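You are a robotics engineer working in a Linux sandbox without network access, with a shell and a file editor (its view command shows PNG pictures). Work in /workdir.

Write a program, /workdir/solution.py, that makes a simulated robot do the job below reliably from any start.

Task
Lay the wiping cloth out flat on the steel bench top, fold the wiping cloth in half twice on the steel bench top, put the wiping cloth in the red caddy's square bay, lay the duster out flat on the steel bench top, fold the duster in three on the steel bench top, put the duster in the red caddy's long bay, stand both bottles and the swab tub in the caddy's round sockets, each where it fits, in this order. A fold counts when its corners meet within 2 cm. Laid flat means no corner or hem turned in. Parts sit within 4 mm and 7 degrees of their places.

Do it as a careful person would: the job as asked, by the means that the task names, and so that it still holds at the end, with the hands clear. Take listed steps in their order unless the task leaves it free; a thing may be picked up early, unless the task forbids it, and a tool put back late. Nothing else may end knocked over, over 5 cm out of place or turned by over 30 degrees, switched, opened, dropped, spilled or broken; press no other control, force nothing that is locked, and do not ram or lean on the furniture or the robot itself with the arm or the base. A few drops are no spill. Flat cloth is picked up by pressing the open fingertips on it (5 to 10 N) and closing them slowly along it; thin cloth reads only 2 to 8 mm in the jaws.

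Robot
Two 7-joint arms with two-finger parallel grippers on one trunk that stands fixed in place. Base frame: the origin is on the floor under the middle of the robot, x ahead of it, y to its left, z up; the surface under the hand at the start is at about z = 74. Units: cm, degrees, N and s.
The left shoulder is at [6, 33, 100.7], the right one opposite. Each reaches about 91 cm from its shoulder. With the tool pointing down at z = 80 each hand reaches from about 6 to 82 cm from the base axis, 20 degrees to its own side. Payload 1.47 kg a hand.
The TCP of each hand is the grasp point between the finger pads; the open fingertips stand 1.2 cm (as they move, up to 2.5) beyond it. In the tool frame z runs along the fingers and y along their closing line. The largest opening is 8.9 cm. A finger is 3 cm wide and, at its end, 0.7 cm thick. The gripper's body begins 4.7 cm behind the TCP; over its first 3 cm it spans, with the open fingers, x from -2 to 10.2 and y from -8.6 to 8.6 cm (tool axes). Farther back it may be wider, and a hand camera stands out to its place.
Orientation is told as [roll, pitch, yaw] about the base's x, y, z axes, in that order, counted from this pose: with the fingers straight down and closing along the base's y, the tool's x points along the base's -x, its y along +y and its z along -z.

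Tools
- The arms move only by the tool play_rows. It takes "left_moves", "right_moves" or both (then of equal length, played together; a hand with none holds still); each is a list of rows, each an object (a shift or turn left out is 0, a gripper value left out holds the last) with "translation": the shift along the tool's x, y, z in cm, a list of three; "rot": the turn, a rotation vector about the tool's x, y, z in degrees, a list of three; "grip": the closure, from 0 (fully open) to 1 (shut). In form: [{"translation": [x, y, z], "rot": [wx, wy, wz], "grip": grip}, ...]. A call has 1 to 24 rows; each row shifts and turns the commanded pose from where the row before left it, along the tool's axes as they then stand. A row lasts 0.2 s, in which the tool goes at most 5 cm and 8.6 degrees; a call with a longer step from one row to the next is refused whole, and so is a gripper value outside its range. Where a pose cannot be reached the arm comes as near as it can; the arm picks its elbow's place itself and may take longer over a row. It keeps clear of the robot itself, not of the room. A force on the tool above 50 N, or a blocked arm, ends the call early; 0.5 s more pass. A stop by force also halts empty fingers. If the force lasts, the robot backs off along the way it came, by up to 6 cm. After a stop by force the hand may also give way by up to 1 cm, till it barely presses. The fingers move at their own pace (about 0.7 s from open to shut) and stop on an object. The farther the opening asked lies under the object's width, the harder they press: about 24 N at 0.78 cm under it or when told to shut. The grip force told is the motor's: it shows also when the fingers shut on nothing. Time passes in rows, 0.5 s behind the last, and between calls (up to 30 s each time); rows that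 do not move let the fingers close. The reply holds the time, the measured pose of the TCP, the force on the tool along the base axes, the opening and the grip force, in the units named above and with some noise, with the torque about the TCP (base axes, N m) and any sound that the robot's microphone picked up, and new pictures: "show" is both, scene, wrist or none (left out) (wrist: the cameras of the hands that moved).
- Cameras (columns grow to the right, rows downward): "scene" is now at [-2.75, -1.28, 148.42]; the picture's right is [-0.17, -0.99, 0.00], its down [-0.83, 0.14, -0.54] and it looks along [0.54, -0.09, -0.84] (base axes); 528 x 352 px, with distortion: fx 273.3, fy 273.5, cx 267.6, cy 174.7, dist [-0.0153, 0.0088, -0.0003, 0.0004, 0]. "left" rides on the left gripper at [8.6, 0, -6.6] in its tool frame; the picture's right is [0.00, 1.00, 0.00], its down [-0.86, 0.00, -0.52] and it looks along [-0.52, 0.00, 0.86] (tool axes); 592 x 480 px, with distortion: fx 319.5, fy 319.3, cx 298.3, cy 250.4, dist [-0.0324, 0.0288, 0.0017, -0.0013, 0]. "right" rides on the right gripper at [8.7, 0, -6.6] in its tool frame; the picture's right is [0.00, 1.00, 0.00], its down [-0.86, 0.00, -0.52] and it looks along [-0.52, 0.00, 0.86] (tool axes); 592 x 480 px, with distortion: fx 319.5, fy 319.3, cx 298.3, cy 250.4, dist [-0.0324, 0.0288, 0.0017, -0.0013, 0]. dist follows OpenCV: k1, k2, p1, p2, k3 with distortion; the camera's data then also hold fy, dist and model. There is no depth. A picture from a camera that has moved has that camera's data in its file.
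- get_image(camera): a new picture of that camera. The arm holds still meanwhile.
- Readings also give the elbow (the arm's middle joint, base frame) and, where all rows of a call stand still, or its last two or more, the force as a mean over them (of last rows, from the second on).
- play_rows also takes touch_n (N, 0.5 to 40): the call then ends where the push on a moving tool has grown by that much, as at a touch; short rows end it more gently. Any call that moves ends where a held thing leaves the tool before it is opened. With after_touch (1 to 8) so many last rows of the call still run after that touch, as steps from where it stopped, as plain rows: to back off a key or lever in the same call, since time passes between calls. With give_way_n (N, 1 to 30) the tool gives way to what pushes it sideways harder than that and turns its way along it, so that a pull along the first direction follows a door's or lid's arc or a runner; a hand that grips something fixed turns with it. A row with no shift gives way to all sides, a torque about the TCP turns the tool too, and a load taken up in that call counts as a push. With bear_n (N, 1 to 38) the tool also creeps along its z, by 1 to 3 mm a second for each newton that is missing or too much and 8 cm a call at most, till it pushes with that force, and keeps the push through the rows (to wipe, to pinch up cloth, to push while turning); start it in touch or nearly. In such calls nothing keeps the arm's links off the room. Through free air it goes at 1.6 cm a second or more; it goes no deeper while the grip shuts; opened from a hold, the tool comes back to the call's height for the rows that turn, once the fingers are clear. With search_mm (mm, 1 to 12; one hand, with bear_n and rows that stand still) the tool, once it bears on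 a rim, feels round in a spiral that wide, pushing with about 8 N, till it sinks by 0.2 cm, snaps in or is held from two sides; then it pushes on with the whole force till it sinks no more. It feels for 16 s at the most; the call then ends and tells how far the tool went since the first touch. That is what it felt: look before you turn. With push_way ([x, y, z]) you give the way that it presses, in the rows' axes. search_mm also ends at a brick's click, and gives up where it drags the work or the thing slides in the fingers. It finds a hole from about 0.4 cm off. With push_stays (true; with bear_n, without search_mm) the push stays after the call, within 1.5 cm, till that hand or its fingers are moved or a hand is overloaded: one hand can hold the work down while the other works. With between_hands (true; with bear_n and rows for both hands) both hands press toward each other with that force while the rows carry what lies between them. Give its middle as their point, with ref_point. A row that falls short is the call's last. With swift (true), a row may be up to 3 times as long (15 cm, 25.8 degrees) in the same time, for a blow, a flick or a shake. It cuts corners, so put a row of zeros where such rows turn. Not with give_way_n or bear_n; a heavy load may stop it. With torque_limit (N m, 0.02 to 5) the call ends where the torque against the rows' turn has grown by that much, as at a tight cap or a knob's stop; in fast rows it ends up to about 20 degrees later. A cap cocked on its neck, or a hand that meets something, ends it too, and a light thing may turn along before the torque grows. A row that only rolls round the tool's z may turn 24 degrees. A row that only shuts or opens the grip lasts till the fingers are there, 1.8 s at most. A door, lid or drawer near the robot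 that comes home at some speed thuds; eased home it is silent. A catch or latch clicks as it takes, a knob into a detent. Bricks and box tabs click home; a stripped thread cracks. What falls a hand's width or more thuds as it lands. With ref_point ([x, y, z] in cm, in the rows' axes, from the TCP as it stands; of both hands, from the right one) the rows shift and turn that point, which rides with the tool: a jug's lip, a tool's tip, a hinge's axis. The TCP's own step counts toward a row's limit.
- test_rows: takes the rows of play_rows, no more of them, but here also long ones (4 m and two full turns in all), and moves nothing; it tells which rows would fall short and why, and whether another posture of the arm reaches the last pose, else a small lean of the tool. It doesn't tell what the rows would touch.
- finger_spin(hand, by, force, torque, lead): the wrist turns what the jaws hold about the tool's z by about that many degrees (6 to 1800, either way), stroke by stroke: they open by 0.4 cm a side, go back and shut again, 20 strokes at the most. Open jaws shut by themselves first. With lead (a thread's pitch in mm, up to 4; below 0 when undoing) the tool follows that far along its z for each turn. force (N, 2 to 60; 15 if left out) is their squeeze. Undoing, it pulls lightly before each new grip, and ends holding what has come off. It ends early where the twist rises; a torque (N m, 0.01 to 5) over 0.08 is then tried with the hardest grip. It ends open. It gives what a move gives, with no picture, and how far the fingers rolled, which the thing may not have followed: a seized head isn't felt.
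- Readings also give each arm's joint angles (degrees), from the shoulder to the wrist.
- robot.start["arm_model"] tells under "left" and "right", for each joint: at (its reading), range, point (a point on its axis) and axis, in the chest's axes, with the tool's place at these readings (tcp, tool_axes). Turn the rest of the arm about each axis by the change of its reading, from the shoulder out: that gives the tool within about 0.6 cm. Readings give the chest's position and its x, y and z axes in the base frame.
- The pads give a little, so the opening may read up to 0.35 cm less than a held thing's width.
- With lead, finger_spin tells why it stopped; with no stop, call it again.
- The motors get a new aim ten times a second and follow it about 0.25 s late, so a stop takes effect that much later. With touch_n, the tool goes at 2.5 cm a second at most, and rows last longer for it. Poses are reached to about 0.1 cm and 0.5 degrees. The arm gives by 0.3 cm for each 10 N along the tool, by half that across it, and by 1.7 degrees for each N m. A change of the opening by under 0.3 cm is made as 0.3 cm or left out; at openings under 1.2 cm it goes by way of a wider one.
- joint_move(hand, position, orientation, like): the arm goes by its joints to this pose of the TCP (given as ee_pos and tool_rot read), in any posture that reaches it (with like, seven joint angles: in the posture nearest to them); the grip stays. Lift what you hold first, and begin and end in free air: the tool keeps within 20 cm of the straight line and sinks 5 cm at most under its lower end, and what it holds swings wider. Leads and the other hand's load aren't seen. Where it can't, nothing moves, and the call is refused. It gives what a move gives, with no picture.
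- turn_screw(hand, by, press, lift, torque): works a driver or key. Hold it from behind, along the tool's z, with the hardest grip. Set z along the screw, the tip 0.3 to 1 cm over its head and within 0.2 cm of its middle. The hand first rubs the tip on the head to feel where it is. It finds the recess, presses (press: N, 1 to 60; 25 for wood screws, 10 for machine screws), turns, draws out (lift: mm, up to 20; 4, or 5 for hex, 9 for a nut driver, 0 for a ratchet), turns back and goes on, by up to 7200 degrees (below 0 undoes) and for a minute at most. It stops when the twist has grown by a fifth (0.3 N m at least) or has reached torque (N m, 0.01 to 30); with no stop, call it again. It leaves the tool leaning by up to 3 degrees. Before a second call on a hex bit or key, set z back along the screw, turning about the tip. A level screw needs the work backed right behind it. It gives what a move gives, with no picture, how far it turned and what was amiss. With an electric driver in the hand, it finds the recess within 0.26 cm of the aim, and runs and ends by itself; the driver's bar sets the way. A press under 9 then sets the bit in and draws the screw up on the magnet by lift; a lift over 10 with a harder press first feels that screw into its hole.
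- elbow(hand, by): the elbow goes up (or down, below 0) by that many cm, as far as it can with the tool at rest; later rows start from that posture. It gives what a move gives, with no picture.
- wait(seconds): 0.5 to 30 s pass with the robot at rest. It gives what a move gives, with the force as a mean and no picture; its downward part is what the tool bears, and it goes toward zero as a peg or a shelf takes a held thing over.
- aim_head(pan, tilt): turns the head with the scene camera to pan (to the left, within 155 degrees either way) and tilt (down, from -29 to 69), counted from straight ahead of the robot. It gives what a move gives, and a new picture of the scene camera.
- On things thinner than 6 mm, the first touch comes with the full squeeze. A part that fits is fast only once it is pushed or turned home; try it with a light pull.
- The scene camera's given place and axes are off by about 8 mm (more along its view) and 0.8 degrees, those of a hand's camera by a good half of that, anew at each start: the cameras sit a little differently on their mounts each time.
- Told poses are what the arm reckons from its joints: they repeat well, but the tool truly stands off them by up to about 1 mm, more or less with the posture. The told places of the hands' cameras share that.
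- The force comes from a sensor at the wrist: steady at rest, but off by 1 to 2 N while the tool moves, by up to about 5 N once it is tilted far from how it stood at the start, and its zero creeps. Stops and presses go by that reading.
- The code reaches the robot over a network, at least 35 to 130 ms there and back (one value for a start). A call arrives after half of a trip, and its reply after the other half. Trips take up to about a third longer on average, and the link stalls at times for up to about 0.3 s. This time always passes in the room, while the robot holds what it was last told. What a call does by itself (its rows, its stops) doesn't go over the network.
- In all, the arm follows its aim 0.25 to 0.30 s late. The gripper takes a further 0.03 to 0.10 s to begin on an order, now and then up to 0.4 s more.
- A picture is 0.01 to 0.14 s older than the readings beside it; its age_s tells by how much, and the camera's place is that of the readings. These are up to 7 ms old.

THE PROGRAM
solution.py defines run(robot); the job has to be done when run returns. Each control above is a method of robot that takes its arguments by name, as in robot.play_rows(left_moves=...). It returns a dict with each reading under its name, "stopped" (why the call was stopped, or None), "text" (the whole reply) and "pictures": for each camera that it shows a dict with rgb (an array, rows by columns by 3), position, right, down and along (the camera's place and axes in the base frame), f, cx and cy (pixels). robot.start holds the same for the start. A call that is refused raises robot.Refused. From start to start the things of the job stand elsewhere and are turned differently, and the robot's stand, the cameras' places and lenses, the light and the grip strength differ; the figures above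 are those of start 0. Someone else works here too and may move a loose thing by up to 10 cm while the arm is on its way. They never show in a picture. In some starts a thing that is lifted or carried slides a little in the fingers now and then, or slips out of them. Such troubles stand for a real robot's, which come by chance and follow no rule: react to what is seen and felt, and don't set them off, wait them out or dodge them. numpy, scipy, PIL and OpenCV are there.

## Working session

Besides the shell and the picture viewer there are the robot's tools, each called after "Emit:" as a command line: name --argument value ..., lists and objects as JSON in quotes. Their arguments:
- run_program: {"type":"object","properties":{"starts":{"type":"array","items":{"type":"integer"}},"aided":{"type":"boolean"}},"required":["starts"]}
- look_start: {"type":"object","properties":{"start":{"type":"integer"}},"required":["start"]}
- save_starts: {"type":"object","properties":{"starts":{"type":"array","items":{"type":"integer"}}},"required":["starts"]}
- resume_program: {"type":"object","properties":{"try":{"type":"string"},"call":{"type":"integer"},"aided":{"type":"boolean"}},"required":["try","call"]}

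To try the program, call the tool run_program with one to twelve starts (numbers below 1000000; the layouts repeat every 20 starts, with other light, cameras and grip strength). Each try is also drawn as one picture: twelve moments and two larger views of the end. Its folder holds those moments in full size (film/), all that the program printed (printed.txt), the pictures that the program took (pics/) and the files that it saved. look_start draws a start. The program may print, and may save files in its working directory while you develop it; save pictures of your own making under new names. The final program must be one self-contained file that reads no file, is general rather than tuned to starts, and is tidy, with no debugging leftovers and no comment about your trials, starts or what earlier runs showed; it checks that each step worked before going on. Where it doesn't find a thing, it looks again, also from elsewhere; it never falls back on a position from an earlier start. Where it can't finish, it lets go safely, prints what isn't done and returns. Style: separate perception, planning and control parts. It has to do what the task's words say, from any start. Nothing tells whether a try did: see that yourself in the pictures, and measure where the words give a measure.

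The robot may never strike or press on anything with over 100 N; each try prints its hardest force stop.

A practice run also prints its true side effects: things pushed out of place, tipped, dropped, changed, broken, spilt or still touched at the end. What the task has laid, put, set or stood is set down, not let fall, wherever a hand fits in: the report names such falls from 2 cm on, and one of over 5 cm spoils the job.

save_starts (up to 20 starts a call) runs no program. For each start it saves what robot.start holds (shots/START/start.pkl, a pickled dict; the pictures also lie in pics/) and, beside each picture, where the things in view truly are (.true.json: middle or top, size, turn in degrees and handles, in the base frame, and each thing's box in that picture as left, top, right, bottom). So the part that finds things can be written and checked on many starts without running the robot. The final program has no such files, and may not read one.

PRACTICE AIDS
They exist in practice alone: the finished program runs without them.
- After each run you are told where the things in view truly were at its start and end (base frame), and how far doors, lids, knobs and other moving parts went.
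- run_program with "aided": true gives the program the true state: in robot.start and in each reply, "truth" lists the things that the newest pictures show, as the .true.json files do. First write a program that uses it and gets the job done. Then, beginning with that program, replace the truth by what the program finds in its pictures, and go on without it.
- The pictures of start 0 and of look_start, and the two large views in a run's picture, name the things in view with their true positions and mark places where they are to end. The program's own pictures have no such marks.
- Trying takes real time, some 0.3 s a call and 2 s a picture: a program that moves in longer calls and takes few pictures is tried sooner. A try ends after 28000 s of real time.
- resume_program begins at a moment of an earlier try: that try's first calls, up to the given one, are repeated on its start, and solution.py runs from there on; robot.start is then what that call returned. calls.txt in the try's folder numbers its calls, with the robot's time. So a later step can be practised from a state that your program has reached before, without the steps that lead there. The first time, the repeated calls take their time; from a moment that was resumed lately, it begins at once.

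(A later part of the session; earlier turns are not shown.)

Emit:
run_program --starts '[76,77,78,79,80,81,82,83,84,85,86,87]' --aided true

```text
start 76: the program ran to its end; ended at 1338 s after 625 calls; force stops 0; side effects: wc duster is still touched; picture: runs/038_start76/film.png
truly, at the start (base frame, cm): wiping cloth middle [39.5, 34.0, 75.8], its own corners [[36.9, 43.0, 74.1], [36.4, 33.5, 74.1], [43.3, 21.7, 74.1], [54.2, 36.7, 74.1]], 37% lying open; steel bench top top [61.0, 10.0, 74.0], turned -90.0 degrees; red caddy's square bay top [39.4, -18.0, 74.4], turned -90.0 degrees; duster middle [64.4, 35.7, 75.9], its own corners [[65.4, 44.9, 74.4], [63.6, 36.3, 74.1], [63.2, 25.4, 74.1], [65.6, 38.8, 78.4]], 21% lying open; red caddy's long bay top [45.5, -34.1, 74.4], turned -90.0 degrees; degreaser bottle middle [77.5, -3.4, 79.8], turned 164.0 degrees; swab tub middle [71.2, -22.8, 77.8], turned 136.0 degrees; primer bottle middle [72.0, -30.5, 79.0], turned 9.0 degrees
truly, at the end (base frame, cm): wiping cloth middle [57.3, 56.9, 74.3], its own corners [[50.3, 65.0, 74.1], [39.2, 48.8, 74.1], [62.8, 38.4, 74.1], [76.2, 64.6, 74.1]], 87% lying open; steel bench top top [61.0, 10.0, 74.0], turned -90.0 degrees; red caddy's square bay top [39.4, -18.0, 74.4], turned -90.0 degrees; duster middle [58.6, 16.8, 74.2], its own corners [[41.5, 24.2, 74.1], [51.1, 0.4, 74.7], [74.6, 10.3, 74.1], [65.2, 31.2, 74.1]], 95% lying open; red caddy's long bay top [45.5, -34.1, 74.4], turned -90.0 degrees; degreaser bottle middle [77.5, -3.4, 79.8], turned 164.0 degrees; swab tub middle [71.2, -22.8, 77.8], turned 136.0 degrees; primer bottle middle [72.0, -30.5, 79.0], turned 9.0 degrees; caddy middle [45.5, -24.5, 75.5], turned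 -90.0 degrees

start 77: the program ran to its end; ended at 480 s after 233 calls; force stops 0; side effects: none; picture: runs/038_start77/film.png
truly, at the start (base frame, cm): wiping cloth middle [37.4, 23.3, 75.7], its own corners [[36.0, 31.8, 74.1], [35.4, 22.6, 74.1], [38.5, 10.8, 74.1], [49.5, 27.4, 74.1]], 36% lying open; steel bench top top [61.0, 0.0, 74.0], turned -90.0 degrees; red caddy's square bay top [39.4, -28.0, 74.4], turned -90.0 degrees; duster middle [68.1, 31.7, 75.7], its own corners [[66.6, 42.3, 74.3], [66.5, 32.8, 74.1], [65.4, 20.0, 74.1], [67.3, 34.6, 78.9]], 24% lying open; red caddy's long bay top [45.5, -44.1, 74.4], turned -90.0 degrees; degreaser bottle middle [66.5, -9.4, 79.8], turned 148.0 degrees; swab tub middle [82.2, -17.6, 77.8], turned 15.0 degrees; primer bottle middle [67.1, -27.2, 79.0], turned 53.0 degrees; caddy middle [45.5, -34.5, 75.5], turned -90.0 degrees
truly, at the end (base frame, cm): wiping cloth middle [58.3, 51.7, 74.3], its own corners [[47.2, 57.7, 74.1], [41.4, 40.8, 74.1], [69.4, 34.7, 74.1], [75.4, 63.9, 74.1]], 88% lying open; steel bench top top [61.0, 0.0, 74.0], turned -90.0 degrees; red caddy's square bay top [39.4, -28.0, 74.4], turned -90.0 degrees; duster middle [46.2, -43.7, 74.8], its own corners [[59.6, -46.8, 74.6], [59.0, -40.1, 76.4], [33.6, -38.9, 76.1], [34.5, -45.5, 74.5]], 35% lying open; red caddy's long bay top [45.5, -44.1, 74.4], turned -90.0 degrees; degreaser bottle middle [69.5, -36.7, 79.8], turned 123.0 degrees; swab tub middle [82.2, -17.6, 77.8], turned 15.0 degrees; primer bottle middle [67.1, -27.2, 79.0], turned 53.0 degrees; caddy middle [45.5, -34.5, 75.5], turned -90.0 degrees

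start 78: the program ran to its end; ended at 923 s after 409 calls; force stops 0; side effects: none; picture: runs/038_start78/film.png
truly, at the start (base frame, cm): wiping cloth middle [40.1, 21.1, 75.6], its own corners [[35.1, 29.9, 74.1], [36.8, 18.4, 74.1], [46.5, 10.8, 74.1], [49.9, 31.6, 74.1]], 35% lying open; steel bench top top [66.0, -10.0, 74.0], turned -90.0 degrees; red caddy's square bay top [44.4, -38.0, 74.4], turned -90.0 degrees; duster middle [66.1, 25.2, 75.5], its own corners [[67.9, 35.1, 74.4], [66.7, 26.9, 74.1], [62.8, 15.4, 74.1], [54.4, 29.1, 74.1]], 31% lying open; red caddy's long bay top [50.5, -54.1, 74.4], turned -90.0 degrees; degreaser bottle middle [72.9, -25.1, 79.8], turned 83.0 degrees; swab tub middle [85.5, -43.1, 77.8], turned -52.0 degrees; primer bottle middle [64.6, -22.0, 79.0], turned 51.0 degrees; caddy middle [50.5, -44.5, 75.5], turned -90.0 degrees
truly, at the end (base frame, cm): wiping cloth middle [44.4, -37.2, 74.9], its own corners [[50.7, -29.7, 74.5], [50.7, -30.6, 76.4], [51.6, -30.1, 75.0], [51.6, -30.6, 74.7]], 26% lying open; steel bench top top [66.0, -10.0, 74.0], turned -90.0 degrees; red caddy's square bay top [44.4, -38.0, 74.4], turned -90.0 degrees; duster middle [68.7, 41.2, 74.9], its own corners [[67.2, 55.3, 75.4], [66.3, 46.9, 74.1], [70.0, 27.1, 74.1], [56.2, 36.7, 74.1]], 44% lying open; red caddy's long bay top [50.5, -54.1, 74.4], turned -90.0 degrees; degreaser bottle middle [72.9, -25.1, 79.8], turned 83.0 degrees; swab tub middle [85.5, -43.1, 77.8], turned -52.0 degrees; primer bottle middle [74.6, -36.2, 79.0], turned -82.0 degrees; caddy middle [50.5, -44.5, 75.5], turned -90.0 degrees

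start 79: the program ran to its end; ended at 834 s after 405 calls; force stops 0; side effects: none; picture: runs/038_start79/film.png
truly, at the start (base frame, cm): wiping cloth middle [38.4, 20.0, 75.6], its own corners [[35.6, 29.5, 74.2], [35.1, 18.6, 74.1], [43.2, 9.9, 74.1], [52.2, 22.2, 74.1]], 35% lying open; steel bench top top [61.0, -5.0, 74.0], turned -90.0 degrees; red caddy's square bay top [39.4, -33.0, 74.4], turned -90.0 degrees; duster middle [61.3, 25.9, 75.8], its own corners [[64.1, 34.9, 74.5], [62.0, 26.0, 74.1], [63.6, 14.2, 74.6], [62.3, 28.9, 79.3]], 25% lying open; red caddy's long bay top [45.5, -49.1, 74.4], turned -90.0 degrees; degreaser bottle middle [67.7, -55.6, 79.8], turned 13.0 degrees; swab tub middle [60.6, -12.4, 77.8], turned -145.0 degrees; primer bottle middle [65.9, -27.4, 79.0], turned -29.0 degrees; caddy middle [45.5, -39.5, 75.5], turned -90.0 degrees
truly, at the end (base frame, cm): wiping cloth middle [59.6, 44.3, 74.7], its own corners [[51.7, 57.9, 74.1], [51.3, 37.3, 74.1], [55.6, 30.2, 74.6], [77.4, 48.5, 74.1]], 66% lying open; steel bench top top [61.0, -5.0, 74.0], turned -90.0 degrees; red caddy's square bay top [39.4, -33.0, 74.4], turned -90.0 degrees; duster middle [45.2, -49.8, 75.3], its own corners [[33.7, -43.3, 75.4], [33.2, -54.2, 74.8], [51.1, -50.4, 74.5], [57.7, -46.3, 76.5]], 36% lying open; red caddy's long bay top [45.5, -49.1, 74.4], turned -90.0 degrees; degreaser bottle middle [69.4, -52.3, 79.8], turned 16.0 degrees; swab tub middle [69.5, -36.3, 77.8], turned 161.0 degrees; primer bottle middle [65.9, -27.4, 79.0], turned -29.0 degrees; caddy middle [45.5, -39.5, 75.5], turned -90.0 degrees

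start 80: the program ran to its end; ended at 1167 s after 554 calls; force stops 0; side effects: none; picture: runs/038_start80/film.png
truly, at the start (base frame, cm): wiping cloth middle [32.4, 20.4, 75.8], its own corners [[28.6, 28.5, 74.2], [30.3, 18.9, 74.1], [39.1, 6.9, 74.1], [39.1, 27.9, 74.1]], 34% lying open; steel bench top top [56.0, -10.0, 74.0], turned -90.0 degrees; red caddy's square bay top [34.4, -38.0, 74.4], turned -90.0 degrees; duster middle [56.7, 19.1, 75.8], its own corners [[55.7, 29.6, 74.5], [56.5, 20.4, 74.1], [58.2, 7.1, 74.1], [54.9, 22.5, 77.9]], 24% lying open; red caddy's long bay top [40.5, -54.1, 74.4], turned -90.0 degrees; degreaser bottle middle [67.1, -54.5, 79.8], turned -174.0 degrees; swab tub middle [69.4, -25.1, 77.8], turned 173.0 degrees; primer bottle middle [79.9, -36.3, 79.0], turned -106.0 degrees; caddy middle [40.5, -44.5, 75.5], turned -90.0 degrees
truly, at the end (base frame, cm): wiping cloth middle [54.5, 40.2, 74.8], its own corners [[43.1, 40.2, 74.1], [38.6, 32.6, 74.2], [60.5, 26.0, 74.1], [68.9, 52.9, 74.1]], 59% lying open; steel bench top top [56.0, -10.0, 74.0], turned -90.0 degrees; red caddy's square bay top [34.4, -38.0, 74.4], turned -90.0 degrees; duster middle [44.2, 3.5, 74.3], its own corners [[60.8, -4.5, 75.0], [51.9, 19.3, 75.0], [27.6, 11.2, 74.1], [37.3, -6.8, 74.5]], 93% lying open; red caddy's long bay top [40.5, -54.1, 74.4], turned -90.0 degrees; degreaser bottle middle [67.1, -54.5, 79.8], turned -174.0 degrees; swab tub middle [69.4, -25.1, 77.8], turned 173.0 degrees

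start 81: the program ran to its end; ended at 859 s after 417 calls; force stops 0; side effects: none; picture: runs/038_start81/film.png
truly, at the start (base frame, cm): wiping cloth middle [31.9, 41.5, 75.7], its own corners [[30.4, 50.2, 74.1], [28.0, 41.1, 74.1], [34.7, 30.1, 74.1], [44.9, 46.2, 74.1]], 35% lying open; steel bench top top [56.0, 10.0, 74.0], turned -90.0 degrees; red caddy's square bay top [34.4, -18.0, 74.4], turned -90.0 degrees; duster middle [57.6, 39.7, 76.0], its own corners [[57.4, 48.3, 74.3], [57.0, 40.3, 74.1], [58.4, 28.7, 74.1], [58.3, 43.8, 77.0]], 21% lying open; red caddy's long bay top [40.5, -34.1, 74.4], turned -90.0 degrees; degreaser bottle middle [64.6, -10.3, 79.8], turned -61.0 degrees; swab tub middle [71.3, -32.7, 77.8], turned 142.0 degrees; primer bottle middle [74.4, -11.6, 79.0], turned 49.0 degrees
truly, at the end (base frame, cm): wiping cloth middle [50.6, 59.6, 74.5], its own corners [[38.0, 73.0, 74.1], [33.2, 52.4, 74.1], [60.1, 42.5, 74.1], [67.7, 71.2, 74.1]], 85% lying open; steel bench top top [56.0, 10.0, 74.0], turned -90.0 degrees; red caddy's square bay top [34.4, -18.0, 74.4], turned -90.0 degrees; duster middle [40.9, -32.9, 75.1], its own corners [[28.8, -30.0, 74.5], [50.0, -34.9, 74.5], [54.0, -30.5, 77.5], [28.7, -29.3, 75.8]], 34% lying open; red caddy's long bay top [40.5, -34.1, 74.4], turned -90.0 degrees; degreaser bottle middle [64.6, -10.3, 79.8], turned -61.0 degrees; swab tub middle [71.3, -32.7, 77.8], turned 142.0 degrees; primer bottle middle [74.4, -11.6, 79.0], turned 49.0 degrees; caddy middle [40.5, -24.5, 75.5], turned -90.0 degrees

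start 82: the program ran to its end; ended at 78 s after 47 calls; force stops 0; side effects: none; picture: runs/038_start82/film.png
truly, at the start (base frame, cm): wiping cloth middle [30.7, 49.4, 75.6], its own corners [[30.5, 57.6, 74.1], [30.5, 49.3, 74.1], [34.3, 38.5, 74.1], [41.5, 54.3, 74.1]], 36% lying open; steel bench top top [56.0, 20.0, 74.0], turned -90.0 degrees; red caddy's square bay top [34.4, -8.0, 74.4], turned -90.0 degrees; duster middle [55.8, 49.6, 75.7], its own corners [[57.7, 58.6, 74.4], [56.5, 50.8, 74.1], [52.8, 38.2, 74.1], [56.4, 52.6, 79.0]], 23% lying open; red caddy's long bay top [40.5, -24.1, 74.4], turned -90.0 degrees; degreaser bottle middle [68.8, -0.8, 79.8], turned -53.0 degrees; swab tub middle [67.6, -21.6, 77.8], turned 80.0 degrees; primer bottle middle [53.3, -38.3, 79.0], turned -143.0 degrees; caddy middle [40.5, -14.5, 75.5], turned -90.0 degrees
truly, at the end (base frame, cm): wiping cloth middle [48.1, 65.5, 74.7], its own corners [[38.5, 71.0, 74.1], [32.7, 54.9, 74.1], [54.4, 49.1, 74.6], [65.5, 76.7, 74.1]], 77% lying open; steel bench top top [56.0, 20.0, 74.0], turned -90.0 degrees; red caddy's square bay top [34.4, -8.0, 74.4], turned -90.0 degrees; duster middle [59.0, 52.4, 75.5], its own corners [[64.1, 60.7, 74.3], [58.3, 52.5, 74.1], [51.5, 43.6, 74.1], [61.9, 54.2, 78.6]], 23% lying open; red caddy's long bay top [40.5, -24.1, 74.4], turned -90.0 degrees; degreaser bottle middle [68.8, -0.8, 79.8], turned -53.0 degrees; swab tub middle [67.6, -21.6, 77.8], turned 80.0 degrees; primer bottle middle [53.3, -38.3, 79.0], turned -143.0 degrees; caddy middle [40.5, -14.5, 75.5], turned -90.0 degrees

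start 83: the program ran to its end; ended at 1229 s after 610 calls; force stops 0; side effects: wc duster is still touched; picture: runs/038_start83/film.png
truly, at the start (base frame, cm): wiping cloth middle [32.1, 29.5, 75.6], its own corners [[29.8, 38.1, 74.1], [27.4, 27.8, 74.1], [32.5, 15.9, 74.1], [43.6, 35.8, 74.1]], 34% lying open; steel bench top top [56.0, 0.0, 74.0], turned -90.0 degrees; red caddy's square bay top [34.4, -28.0, 74.4], turned -90.0 degrees; duster middle [55.9, 25.1, 75.8], its own corners [[54.3, 34.2, 74.5], [55.4, 25.6, 74.1], [55.7, 14.0, 74.1], [56.5, 29.2, 77.5]], 21% lying open; red caddy's long bay top [40.5, -44.1, 74.4], turned -90.0 degrees; degreaser bottle middle [70.7, -11.7, 79.8], turned 52.0 degrees; swab tub middle [71.8, -37.6, 77.8], turned 20.0 degrees; primer bottle middle [70.4, -48.1, 79.0], turned -56.0 degrees; caddy middle [40.5, -34.5, 75.5], turned -90.0 degrees
truly, at the end (base frame, cm): wiping cloth middle [55.1, 51.3, 74.3], its own corners [[47.8, 59.9, 74.1], [39.1, 38.2, 74.1], [68.3, 35.5, 74.1], [70.5, 65.2, 74.1]], 91% lying open; steel bench top top [56.0, 0.0, 74.0], turned -90.0 degrees; red caddy's square bay top [34.4, -28.0, 74.4], turned -90.0 degrees; duster middle [46.3, 2.4, 74.5], its own corners [[34.9, 6.5, 75.5], [57.9, 8.2, 75.3], [59.4, -0.5, 74.3], [33.7, -0.7, 74.9]], 33% lying open; red caddy's long bay top [40.5, -44.1, 74.4], turned -90.0 degrees; degreaser bottle middle [70.6, -17.9, 79.8], turned 39.0 degrees; swab tub middle [71.8, -37.6, 77.8], turned 20.0 degrees; primer bottle middle [70.4, -48.1, 79.0], turned -56.0 degrees; caddy middle [40.5, -34.5, 75.5], turned -90.0 degrees

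start 84: the program ran to its end; ended at 935 s after 417 calls; force stops 0; side effects: none; picture: runs/038_start84/film.png
truly, at the start (base frame, cm): wiping cloth middle [32.8, 21.4, 75.6], its own corners [[32.2, 30.1, 74.1], [29.7, 20.4, 74.1], [36.2, 10.8, 74.1], [44.6, 25.3, 74.1]], 34% lying open; steel bench top top [56.0, -5.0, 74.0], turned -90.0 degrees; red caddy's square bay top [34.4, -33.0, 74.4], turned -90.0 degrees; duster middle [58.5, 25.3, 76.0], its own corners [[56.0, 34.2, 74.4], [58.0, 25.7, 74.1], [63.1, 16.2, 74.1], [58.7, 27.8, 77.8]], 21% lying open; red caddy's long bay top [40.5, -49.1, 74.4], turned -90.0 degrees; degreaser bottle middle [65.6, -42.7, 79.8], turned 15.0 degrees; swab tub middle [69.0, -20.7, 77.8], turned 69.0 degrees; primer bottle middle [77.8, -24.5, 79.0], turned 47.0 degrees; caddy middle [40.5, -39.5, 75.5], turned -90.0 degrees
truly, at the end (base frame, cm): wiping cloth middle [35.1, -32.9, 74.8], its own corners [[42.6, -26.8, 75.0], [41.9, -27.2, 76.2], [42.2, -26.1, 74.5], [42.6, -27.1, 74.9]], 26% lying open; steel bench top top [56.0, -5.0, 74.0], turned -90.0 degrees; red caddy's square bay top [34.4, -33.0, 74.4], turned -90.0 degrees; duster middle [57.0, 43.9, 75.2], its own corners [[53.0, 55.1, 74.3], [56.2, 45.6, 74.1], [60.3, 31.8, 74.1], [58.0, 46.4, 77.3]], 26% lying open; red caddy's long bay top [40.5, -49.1, 74.4], turned -90.0 degrees; degreaser bottle middle [65.6, -42.7, 79.8], turned 15.0 degrees; swab tub middle [69.0, -20.7, 77.8], turned 69.0 degrees; primer bottle middle [77.8, -24.5, 79.0], turned 47.0 degrees; caddy middle [40.5, -39.5, 75.5], turned -90.0 degrees

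start 85: the program ran to its end; ended at 1136 s after 540 calls; force stops 0; side effects: wc duster is still touched; picture: runs/038_start85/film.png
truly, at the start (base frame, cm): wiping cloth middle [32.2, 36.7, 75.9], its own corners [[28.9, 45.6, 74.1], [26.5, 35.2, 74.1], [37.4, 26.6, 74.1], [45.3, 42.9, 74.1]], 34% lying open; steel bench top top [56.0, 10.0, 74.0], turned -90.0 degrees; red caddy's square bay top [34.4, -18.0, 74.4], turned -90.0 degrees; duster middle [58.1, 33.0, 76.0], its own corners [[59.1, 42.1, 74.4], [57.7, 34.2, 74.2], [53.5, 22.6, 74.1], [59.9, 36.1, 78.1]], 20% lying open; red caddy's long bay top [40.5, -34.1, 74.4], turned -90.0 degrees; degreaser bottle middle [63.7, 1.5, 79.8], turned -33.0 degrees; swab tub middle [64.1, -38.6, 77.8], turned 16.0 degrees; primer bottle middle [73.3, -14.2, 79.0], turned 170.0 degrees
truly, at the end (base frame, cm): wiping cloth middle [52.4, 56.4, 74.7], its own corners [[43.6, 62.5, 74.1], [38.8, 48.6, 74.1], [62.2, 39.3, 74.1], [69.5, 68.1, 74.1]], 82% lying open; steel bench top top [56.0, 10.0, 74.0], turned -90.0 degrees; red caddy's square bay top [34.4, -18.0, 74.4], turned -90.0 degrees; duster middle [50.5, 19.6, 74.2], its own corners [[66.4, 10.1, 74.3], [60.0, 34.9, 74.5], [34.5, 29.1, 74.1], [41.7, 5.7, 75.4]], 96% lying open; red caddy's long bay top [40.5, -34.1, 74.4], turned -90.0 degrees; degreaser bottle middle [64.6, -18.7, 79.8], turned -49.0 degrees; caddy middle [40.5, -24.5, 75.5], turned -90.0 degrees

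start 86: the program ran to its end; ended at 1429 s after 646 calls; force stops 0; side effects: none; picture: runs/038_start86/film.png
truly, at the start (base frame, cm): wiping cloth middle [38.0, 18.5, 75.7], its own corners [[35.0, 26.6, 74.1], [35.2, 17.2, 74.1], [42.5, 8.4, 74.1], [50.5, 24.4, 74.1]], 34% lying open; steel bench top top [61.0, -5.0, 74.0], turned -90.0 degrees; red caddy's square bay top [39.4, -32.9, 74.4], turned -90.0 degrees; duster middle [61.1, 17.4, 75.9], its own corners [[65.5, 25.9, 74.5], [61.7, 17.6, 74.1], [58.6, 7.8, 74.1], [61.7, 20.0, 79.5]], 21% lying open; red caddy's long bay top [45.5, -49.0, 74.4], turned -90.0 degrees; degreaser bottle middle [72.3, -29.5, 79.8], turned 176.0 degrees; swab tub middle [69.2, -13.2, 77.8], turned 158.0 degrees; primer bottle middle [72.5, -40.7, 79.0], turned 174.0 degrees; caddy middle [45.5, -39.5, 75.5], turned -90.0 degrees
truly, at the end (base frame, cm): wiping cloth middle [59.0, 42.8, 74.3], its own corners [[48.4, 47.6, 74.1], [42.9, 30.4, 74.2], [71.8, 26.9, 74.1], [75.0, 56.5, 74.1]], 91% lying open; steel bench top top [61.0, -5.0, 74.0], turned -90.0 degrees; red caddy's square bay top [39.4, -32.9, 74.4], turned -90.0 degrees; duster middle [43.2, 2.8, 74.2], its own corners [[26.1, 9.0, 74.9], [50.0, 20.0, 74.1], [60.4, -4.5, 74.5], [36.5, -13.0, 74.1]], 97% lying open; red caddy's long bay top [45.5, -49.0, 74.4], turned -90.0 degrees; degreaser bottle middle [72.3, -29.5, 79.8], turned 176.0 degrees; primer bottle middle [72.5, -40.7, 79.0], turned 174.0 degrees; caddy middle [45.5, -39.5, 75.5], turned -90.0 degrees

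start 87: the program ran to its end; ended at 467 s after 219 calls; force stops 0; side effects: none; picture: runs/038_start87/film.png
truly, at the start (base frame, cm): wiping cloth middle [34.1, 28.5, 75.6], its own corners [[30.1, 36.5, 74.1], [30.6, 27.5, 74.1], [38.3, 17.5, 74.1], [44.2, 35.6, 74.1]], 37% lying open; steel bench top top [56.0, 0.0, 74.0], turned -90.0 degrees; red caddy's square bay top [34.4, -27.9, 74.4], turned -90.0 degrees; duster middle [61.0, 33.0, 75.9], its own corners [[59.3, 42.3, 74.4], [61.1, 33.0, 74.1], [60.6, 22.0, 74.1], [61.5, 35.7, 78.7]], 23% lying open; red caddy's long bay top [40.5, -44.0, 74.4], turned -90.0 degrees; degreaser bottle middle [66.4, -20.7, 79.8], turned 78.0 degrees; swab tub middle [63.3, -32.4, 77.8], turned -108.0 degrees; primer bottle middle [61.8, -48.9, 79.0], turned -147.0 degrees; caddy middle [40.5, -34.5, 75.5], turned -90.0 degrees
truly, at the end (base frame, cm): wiping cloth middle [35.3, -27.3, 74.8], its own corners [[41.3, -20.0, 75.8], [41.8, -21.0, 74.9], [41.9, -19.8, 75.1], [40.8, -19.6, 74.5]], 27% lying open; steel bench top top [56.0, 0.0, 74.0], turned -90.0 degrees; red caddy's square bay top [34.4, -28.0, 74.4], turned -90.0 degrees; duster middle [58.9, 48.9, 75.3], its own corners [[54.8, 61.5, 74.7], [56.9, 51.3, 74.1], [63.3, 36.0, 74.1], [58.3, 49.9, 78.8]], 29% lying open; red caddy's long bay top [40.5, -44.0, 74.4], turned -90.0 degrees; degreaser bottle middle [66.4, -20.7, 79.8], turned 78.0 degrees; swab tub middle [63.3, -32.4, 77.8], turned -108.0 degrees; primer bottle middle [64.6, -49.0, 79.0], turned -146.0 degrees; caddy middle [40.5, -34.5, 75.5], turned -90.0 degrees
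```

```bash
cd /workdir; cat dev/brief.py; for s in 82 76 77; do echo == $s; grep -E "SEE|> |RAISE|JUDGE|FLAT|BAY|MOVED|Trace|Error|WATCH" runs/038_start$s/log.txt | sed -E 's/ r=[0-9]+//; s/SEE yellow //; s/ top [0-9.]+//; s/sides/S/; s/dents/D/' | cut -c1-200; done
```

```text
import sys,re,glob
run=sys.argv[1]; only=sys.argv[2].split(',') if len(sys.argv)>2 else None
for d in sorted(glob.glob(f'/workdir/runs/{run}_start*'),key=lambda d:int(d.split('start')[-1])):
    s=d.split('start')[-1]
    if only and s not in only: continue
    out=[]
    for l in open(d+'/log.txt'):
        m=re.match(r'\[(\d+)\] t=(\d+) r=(\d+) (.*)',l)
        if not m: continue
        n,t,r,x=m.groups(); x=re.sub(r'\s+',' ',x).replace('[ ','[').strip()
        if x.startswith('SEE'):
            a=re.search(r'area (\S+)',x).group(1); sd=re.search(r'sides \[(.*?)\] dents \[(.*?)\]',x)
            out.append(f"{x[4]}{n}:{a[1:]}"+(f"(s{min(map(float,sd.group(1).split())):.0f} d{max(map(float,sd.group(2).split())):.1f})" if sd and float(a)>.75 else ''))
        elif x.startswith('> smooth'): out.append('i'+x[9:].replace(' ',''))
        elif x.startswith('> spread'): out.append('FLIP' if 'flip' in x else 'SPR')
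        elif x.startswith('pinched'): out.append('<'+','.join(v.strip()[1:] if v.strip().startswith('0.') else v.strip() for v in re.search(r'\[(.*)\]',x).group(1).split(','))+'>')
        elif x.startswith(('taut','joint_move')): pass
        elif x.startswith('FLAT'): out.append('\n   '+re.sub(r'array|[()]','',x)+f' t={t}')
        elif x.startswith('JUDGE'): out.append('\n   '+re.sub(r' z \[.*','',x))
        elif x.startswith('felt'): out.append('felt'+x.split()[1])
        elif x.startswith('> '): out.append(x[2:])
        elif x.startswith('END'): out.append(f'END t={t} r={r}')
        elif x.startswith('follow:'): pass
        else: out.append('{'+x[:110]+'}')
    print('==',s,' '.join(out))
== 82
[27] t=37 SEE blue area 0.37 open 0.36  
[27] t=37 > push
[37] t=58 SEE blue area 0.73 open 0.73  
[37] t=58 > push
[47] t=78 SEE blue area 0.77 open 0.77 S [25.  30.  31.7 23.1] D [0.5 2.6 2.4 1.7] wav 1.0 skew 8.8 short [7.5 1.5 1.9 2.7] z [0.1 0.1 0.6 0.1] unev 7.41 l
[47] t=78 > push
[47] t=78 RAISE Trouble the wiping cloth is out of reach
== 76
[33] t=44 SEE blue area 0.36 open 0.37  
[33] t=44 > push
[43] t=63 SEE blue area 0.88 open 0.9 S [26.8 26.4 31.4 30.2] D [3.5 0.2 0.  1.9] wav 1.8 skew 3.9 short [9.2 0.3 1.3 2. ] z [0.1 0.1 0.1 0.1] unev 5.41 l
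[43] t=63 > push
[53] t=82 SEE blue area 0.87 open 0.88 S [27.  26.1 31.3 29.8] D [3.4 0.1 1.9 1.9] wav 1.2 skew 4.3 short [9.3 0.3 0.6 2.1] z [0.1 0.1 0.1 0.1] unev 4.96 l
[53] t=82 > push
[63] t=101 SEE blue area 0.87 open 0.87 S [26.8 25.8 31.4 29.8] D [3.3 0.2 1.4 1.9] wav 1.2 skew 4.4 short [9.2 0.3 0.5 2.3] z [0.1 0.1 0.1 0.1] unev 4.97 l
[66] t=104 area 0.21 open 0.22  
[66] t=104 > push
[76] t=124 area 0.35 open 0.36  
[80] t=132 > spread 1.4 
[96] t=170 area 0.39 open 0.4  
[100] t=180 > spread 1.4 
[117] t=223 area 0.65 open 0.67  
[121] t=231 > spread 1.4 
[137] t=272 area 0.40 open 0.41  
[141] t=280 > spread 1.4 
[160] t=324 area 0.89 open 0.9 S [24.7 26.2 26.5 24.6] D [0.  1.1 0.4 0.4] wav 0.6 skew 0.5 short [0.8 1.  0.7 0.6] z [2.4 0.1 0.6 0.1] unev 2.71 l
[163] t=328 > smooth 0h 1p
[171] t=340 area 0.93 open 0.95 S [26.3 24.8 26.2 26.7] D [0.5 0.  0.1 0.3] wav 0.3 skew 2.3 short [0.5 0.8 0.7 0.3] z [0.3 0.1 0.6 0.1] unev 1.49 l
[175] t=349 > smooth 3p 2h
[184] t=368 area 0.92 open 0.93 S [25.5 25.1 25.8 26.9] D [0.  0.2 0.  0.7] wav 0.4 skew 2.9 short [0.2 0.9 0.8 0.6] z [0.2 0.1 0.4 0.1] unev 1.62 l
[188] t=377 > spread 1.4 flip
[205] t=413 area 0.96 open 0.97 S [27.2 26.2 25.9 26.8] D [0.5 1.4 0.7 0.3] wav 0.2 skew 0.6 short [0.6 0.4 1.3 1.9] z [0.3 0.6 0.1 1.5] unev 2.25 l
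[208] t=421 > smooth 3C 2C
[217] t=441 area 0.97 open 0.97 S [27.2 25.9 26.4 26.8] D [1.2 1.  0.2 0.3] wav 0.2 skew 0.7 short [0.5 0.4 1.1 1.1] z [0.3 0.6 0.1 0.4] unev 1.34 l
[221] t=450 > smooth 0C 1C
[231] t=474 area 0.95 open 0.96 S [27.  25.9 26.7 26.6] D [1.1 0.8 1.6 0.6] wav 0.2 skew 0.7 short [0.6 1.6 1.  1. ] z [0.1 0.2 0.1 0.4] unev 1.60 l
[233] t=477 > smooth 1C 2C
[240] t=492 area 0.96 open 0.97 S [26.6 26.7 26.8 26.2] D [0.4 1.  0.9 2. ] wav 0.2 skew 0.7 short [0.5 2.2 0.8 0.9] z [0.2 0.6 0.1 0.5] unev 1.99 l
[244] t=501 > spread 1.4 flip
[262] t=540 area 0.96 open 0.97 S [26.2 26.7 26.6 26.7] D [0.1 1.5 0.2 1.8] wav 0.2 skew 0.6 short [0.2 1.5 0.4 2.4] z [0.2 0.1 0.9 1.4] unev 1.83 l
[266] t=550 > smooth 0C 3C
[276] t=573 area 0.95 open 0.96 S [26.7 25.9 27.  26.4] D [1.5 0.1 2.  0.8] wav 0.2 skew 0.8 short [0.8 1.6 0.5 2.3] z [0.3 0.1 0.9 0.4] unev 2.01 l
[279] t=580 > smooth 1C 2C
[288] t=601 area 0.94 open 0.95 S [26.8 25.9 26.8 26.1] D [1.4 0.5 1.8 0.8] wav 0.4 skew 1.5 short [0.7 1.2 0.5 2.1] z [0.3 0.1 0.3 0.4] unev 1.81 l
[292] t=609 > smooth 0p 3C
[302] t=634 area 0.95 open 0.96 S [26.7 26.  26.9 26.1] D [1.4 0.5 1.9 0.1] wav 0.4 skew 1.3 short [0.3 1.2 0.5 2.4] z [0.3 0.1 0.4 0.7] unev 2.01 l
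[306] t=643 > spread 1.4 flip
[324] t=681 area 0.79 open 0.79 S [26.7 20.3 27.  22.9] D [0.3 0.  0.7 1.2] wav 0.3 skew 2.7 short [2.8 1.2 0.7 5.1] z [2.5 1.  0.1 0.2] unev 5.20 l
[327] t=687 > smooth 0h 3h
[335] t=702 area 0.95 open 0.96 S [26.2 26.2 26.2 27. ] D [1.1 0.4 1.5 0.7] wav 0.3 skew 1.6 short [0.7 1.3 0.7 2.5] z [0.1 1.  0.1 1.2] unev 1.94 l
[340] t=710 > smooth 3C 2C
[350] t=731 area 0.94 open 0.95 S [26.3 25.9 27.  26.3] D [1.  0.5 1.2 2.1] wav 0.2 skew 2.0 short [0.6 1.1 3.7 1.6] z [0.1 0.9 0.1 0.8] unev 2.40 l
[354] t=737 > smooth 1C 2C
[364] t=756 area 0.94 open 0.95 S [25.9 26.1 26.6 27. ] D [1.9 0.4 1.1 0.8] wav 0.3 skew 2.3 short [0.5 2.  0.7 1.3] z [0.1 0.1 0.1 0.8] unev 1.91 l
[368] t=763 > smooth 0C 1C
[378] t=783 area 0.95 open 0.96 S [26.7 26.  26.8 26.5] D [2.9 0.2 1.  0.7] wav 0.3 skew 1.9 short [0.2 3.9 0.7 1.3] z [0.1 0.1 0.1 0.8] unev 2.93 l
[382] t=794 > spread 1.4 flip
[400] t=836 area 0.79 open 0.8 S [27.  21.3 25.9 22.6] D [2.  0.4 0.  0.9] wav 0.3 skew 2.2 short [4.3 2.  0.4 3.6] z [2.4 1.4 0.4 1.1] unev 4.18 l
[404] t=846 > smooth 0h 3h
[413] t=867 area 0.96 open 0.98 S [26.7 26.8 27.  25.9] D [1.7 0.4 1.6 0.6] wav 0.3 skew 1.4 short [0.7 1.8 0.4 2.1] z [0.1 1.3 0.4 0.4] unev 1.68 l
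[415] t=870 > smooth 1C 2C
[422] t=886 area 0.95 open 0.96 S [26.8 26.6 26.8 25.8] D [0.9 1.4 1.5 0.6] wav 0.3 skew 1.7 short [0.7 0.8 1.3 2.1] z [0.1 0.4 0.1 0.3] unev 1.82 l
[424] t=888 > smooth 3C 2C
[431] t=904 area 0.94 open 0.95 S [26.  26.2 27.2 26.4] D [0.7 0.8 1.4 2.4] wav 0.7 skew 1.9 short [0.7 0.7 1.6 3.5] z [0.1 0.4 0.1 0.1] unev 2.43 l
[436] t=915 > spread 1.4 flip
[454] t=957 area 0.94 open 0.95 S [27.2 24.8 26.2 27. ] D [1.9 0.8 0.9 0.8] wav 0.3 skew 2.0 short [0.9 1.3 1.1 2.7] z [0.5 0.1 0.8 1.1] unev 2.39 l
[457] t=964 > smooth 3C 2h
[466] t=984 area 0.94 open 0.96 S [27.  25.  26.4 26.6] D [0.8 0.3 1.1 0.7] wav 0.3 skew 1.0 short [0.8 1.5 0.9 0.9] z [0.5 0.1 0.6 0.8] unev 1.48 l
[470] t=992 > smooth 0C 1C
[480] t=1015 area 0.95 open 0.96 S [26.7 26.1 26.9 26.2] D [0.8 0.2 2.4 0.7] wav 0.5 skew 0.1 short [0.9 2.3 0.8 0.8] z [0.3 0.1 0.6 0.9] unev 2.35 l
[482] t=1019 > smooth 1p 2C
[489] t=1034 area 0.96 open 0.98 S [26.2 26.4 27.1 26.7] D [0.7 0.6 0.7 1. ] wav 0.5 skew 0.3 short [0.8 1.  0.7 0.6] z [0.3 0.1 0.4 0.9] unev 1.31 l
[493] t=1043 > smooth 0p 3p
[502] t=1060 area 0.97 open 0.98 S [26.3 26.7 26.6 26.8] D [0.6 0.7 0.8 0.2] wav 0.2 skew 0.5 short [0.2 0.8 0.8 0.8] z [0.3 0.1 0.4 0.9] unev 0.99 l
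[504] t=1064 > smooth 1C 2p
[511] t=1080 area 0.96 open 0.97 S [26.7 25.9 26.8 26.6] D [0.2 0.6 0.1 2. ] wav 0.2 skew 0.5 short [0.3 2.  0.1 0.7] z [0.3 0.1 0.5 1. ] unev 1.99 l
[515] t=1091 > spread 1.4 flip
[533] t=1132 area 0.78 open 0.79 S [26.7 21.1 26.7 21.5] D [0.4 0.9 0.2 0.2] wav 0.3 skew 0.6 short [0.3 1.4 5.1 3.8] z [0.2 1.2 0.9 1.3] unev 5.05 l
[537] t=1142 > smooth 3h 2h
[546] t=1163 area 0.88 open 0.89 S [26.7 23.8 27.  23.9] D [0.2 0.9 0.1 0.8] wav 0.2 skew 0.1 short [0.3 1.5 2.1 3.1] z [0.1 1.2 1.3 1.4] unev 2.91 l
[550] t=1173 > smooth 3h 2h
[559] t=1193 area 0.96 open 0.98 S [26.8 25.8 26.8 26.7] D [0.4 1.  0.3 1.6] wav 0.4 skew 0.3 short [0.4 1.5 0.6 2.7] z [0.1 1.2 0.1 0.1] unev 1.56 l
[561] t=1196 > smooth 0C 1C
[568] t=1211 area 0.96 open 0.97 S [26.7 26.  26.8 26.5] D [0.5 1.8 0.3 1.6] wav 0.4 skew 0.4 short [0.5 2.1 0.5 2.7] z [0.2 0.8 0.1 0.1] unev 1.84 l
[572] t=1220 > spread 1.4 flip
[584] t=1244 area 0.93 open 0.94 S [26.2 26.2 26.7 25.7] D [0.6 1.6 1.1 1.3] wav 0.3 skew 1.8 short [0.5 1.9 1.1 2.3] z [0.1 0.8 0.1 0.1] unev 1.97 l
[586] t=1248 > smooth 2C 1C
[593] t=1265 area 0.95 open 0.95 S [26.  26.3 27.3 25.8] D [1.2 0.6 0.5 1.5] wav 0.3 skew 1.2 short [0.4 0.7 1.6 2.3] z [0.1 0.8 0.1 0.1] unev 2.39 l
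[597] t=1274 > smooth 3C 0C
[607] t=1297 area 0.94 open 0.94 S [26.5 25.7 26.9 26.1] D [2.3 0.5 0.3 1.4] wav 0.3 skew 1.0 short [0.4 0.5 1.4 3.5] z [0.3 0.8 0.1 0.1] unev 2.71 l
[611] t=1306 > smooth 3p 0p
[620] t=1323 area 0.95 open 0.96 S [26.5 25.9 26.9 26.1] D [1.4 0.2 0.2 1.4] wav 0.3 skew 1.1 short [0.1 0.5 1.4 2.4] z [0.1 0.8 0.1 0.1] unev 2.20 l
[622] t=1327 > smooth 2C 1p
[625] t=1338 WATCHDOG
== 77
[23] t=34 > transfer deg
[38] t=60 SEE blue area 0.35 open 0.36  
[38] t=60 > push
[48] t=80 SEE blue area 0.84 open 0.87  
[48] t=80 > push
[59] t=100 SEE blue area 0.84 open 0.88  
[62] t=102 area 0.24 open 0.26  
[62] t=102 > push
[72] t=125 area 0.41 open 0.42  
[72] t=125 > push
[83] t=145 area 0.42 open 0.43  
[86] t=153 > spread 1.4 
[103] t=192 area 0.59 open 0.61  
[107] t=198 > spread 1.4 
[122] t=232 area 0.94 open 0.96 S [27.  24.3 26.4 27.5] D [0.2 1.  1.1 1. ] wav 1.0 skew 1.7 short [0.1 0.9 4.5 1.8] z [0.1 0.1 0.1 0.1] unev 3.21 l
[125] t=240 > smooth 2h 3p
[133] t=256 area 0.93 open 0.96 S [26.2 24.5 26.3 27.5] D [0.2 0.7 0.8 1.1] wav 0.9 skew 1.6 short [0.2 1.  3.7 1.5] z [0.1 0.1 0.1 0.1] unev 2.81 l
[137] t=265 > smooth 1p 2h
[146] t=284 area 0.93 open 0.95 S [26.3 23.9 27.  27.4] D [0.1 0.7 0.5 0.9] wav 0.7 skew 2.0 short [0.1 0.9 3.4 1.4] z [0.1 0.1 0.1 0.1] unev 2.82 l
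[150] t=293 > spread 1.4 flip
[167] t=332 area 0.96 open 0.98 S [26.5 26.8 26.6 26.1] D [1.1 0.5 0.9 0.4] wav 0.2 skew 0.9 short [0.8 1.6 0.7 1.6] z [1.2 1.6 0.3 0.9] unev 1.54 l
[171] t=342 > smooth 1C 0C
[181] t=367 area 0.96 open 0.99 S [26.5 26.1 27.  26.4] D [0.6 0.7 0.3 0.5] wav 0.2 skew 1.0 short [0.5 0.6 0.6 1.4] z [0.8 0.8 0.3 0.9] unev 0.74 l
[184] t=375 > smooth 2C 3C
[193] t=396 area 0.96 open 0.99 S [26.7 26.1 26.9 26.2] D [0.3 0.6 0.3 0.5] wav 0.4 skew 0.6 short [0.5 0.5 0.3 1. ] z [0.7 0.9 0.2 0.7] unev 0.57 l
[196] t=401 area 0.97 open 0.99 S [26.7 26.  27.  26.4] D [0.3 0.7 0.3 0.4] wav 0.3 skew 0.3 short [0.3 0.9 0.2 0.8] z [0.7 0.9 0.2 0.7] unev 0.74 r
[196] t=401 FLAT yellow (0.99, array([0.5, 0.5, 0.3, 1. ]), array([0.7, 0.9, 0.2, 0.7]))
[213] t=434 area 0.33 open 0.35 S [26.7  8.8 26.9  9.5] D [0.2 0.  0.6 0.1] wav 0.1 skew 0.4 
[213] t=434 JUDGE 0.58 len 25.4 26.6 across [6.6 8. ] along [-1.1  0.1] z [2.1 1.1 0.6 0.3]
[214] t=434 > lay_in_bay
[233] t=480 area 0.35 open 0.35 S [27.6  9.2 27.   9.5] D [0.5 0.1 0.1 0. ] wav 1.0 skew 1.0 
[233] t=480 JUDGE 1.19 len 25.4 25.1 across [6.7 6.5] along [-0.9 -1.2] z [2.4 2.1 0.5 0.6]
[233] t=480 IN BAY [-1.3 -0.8]
```

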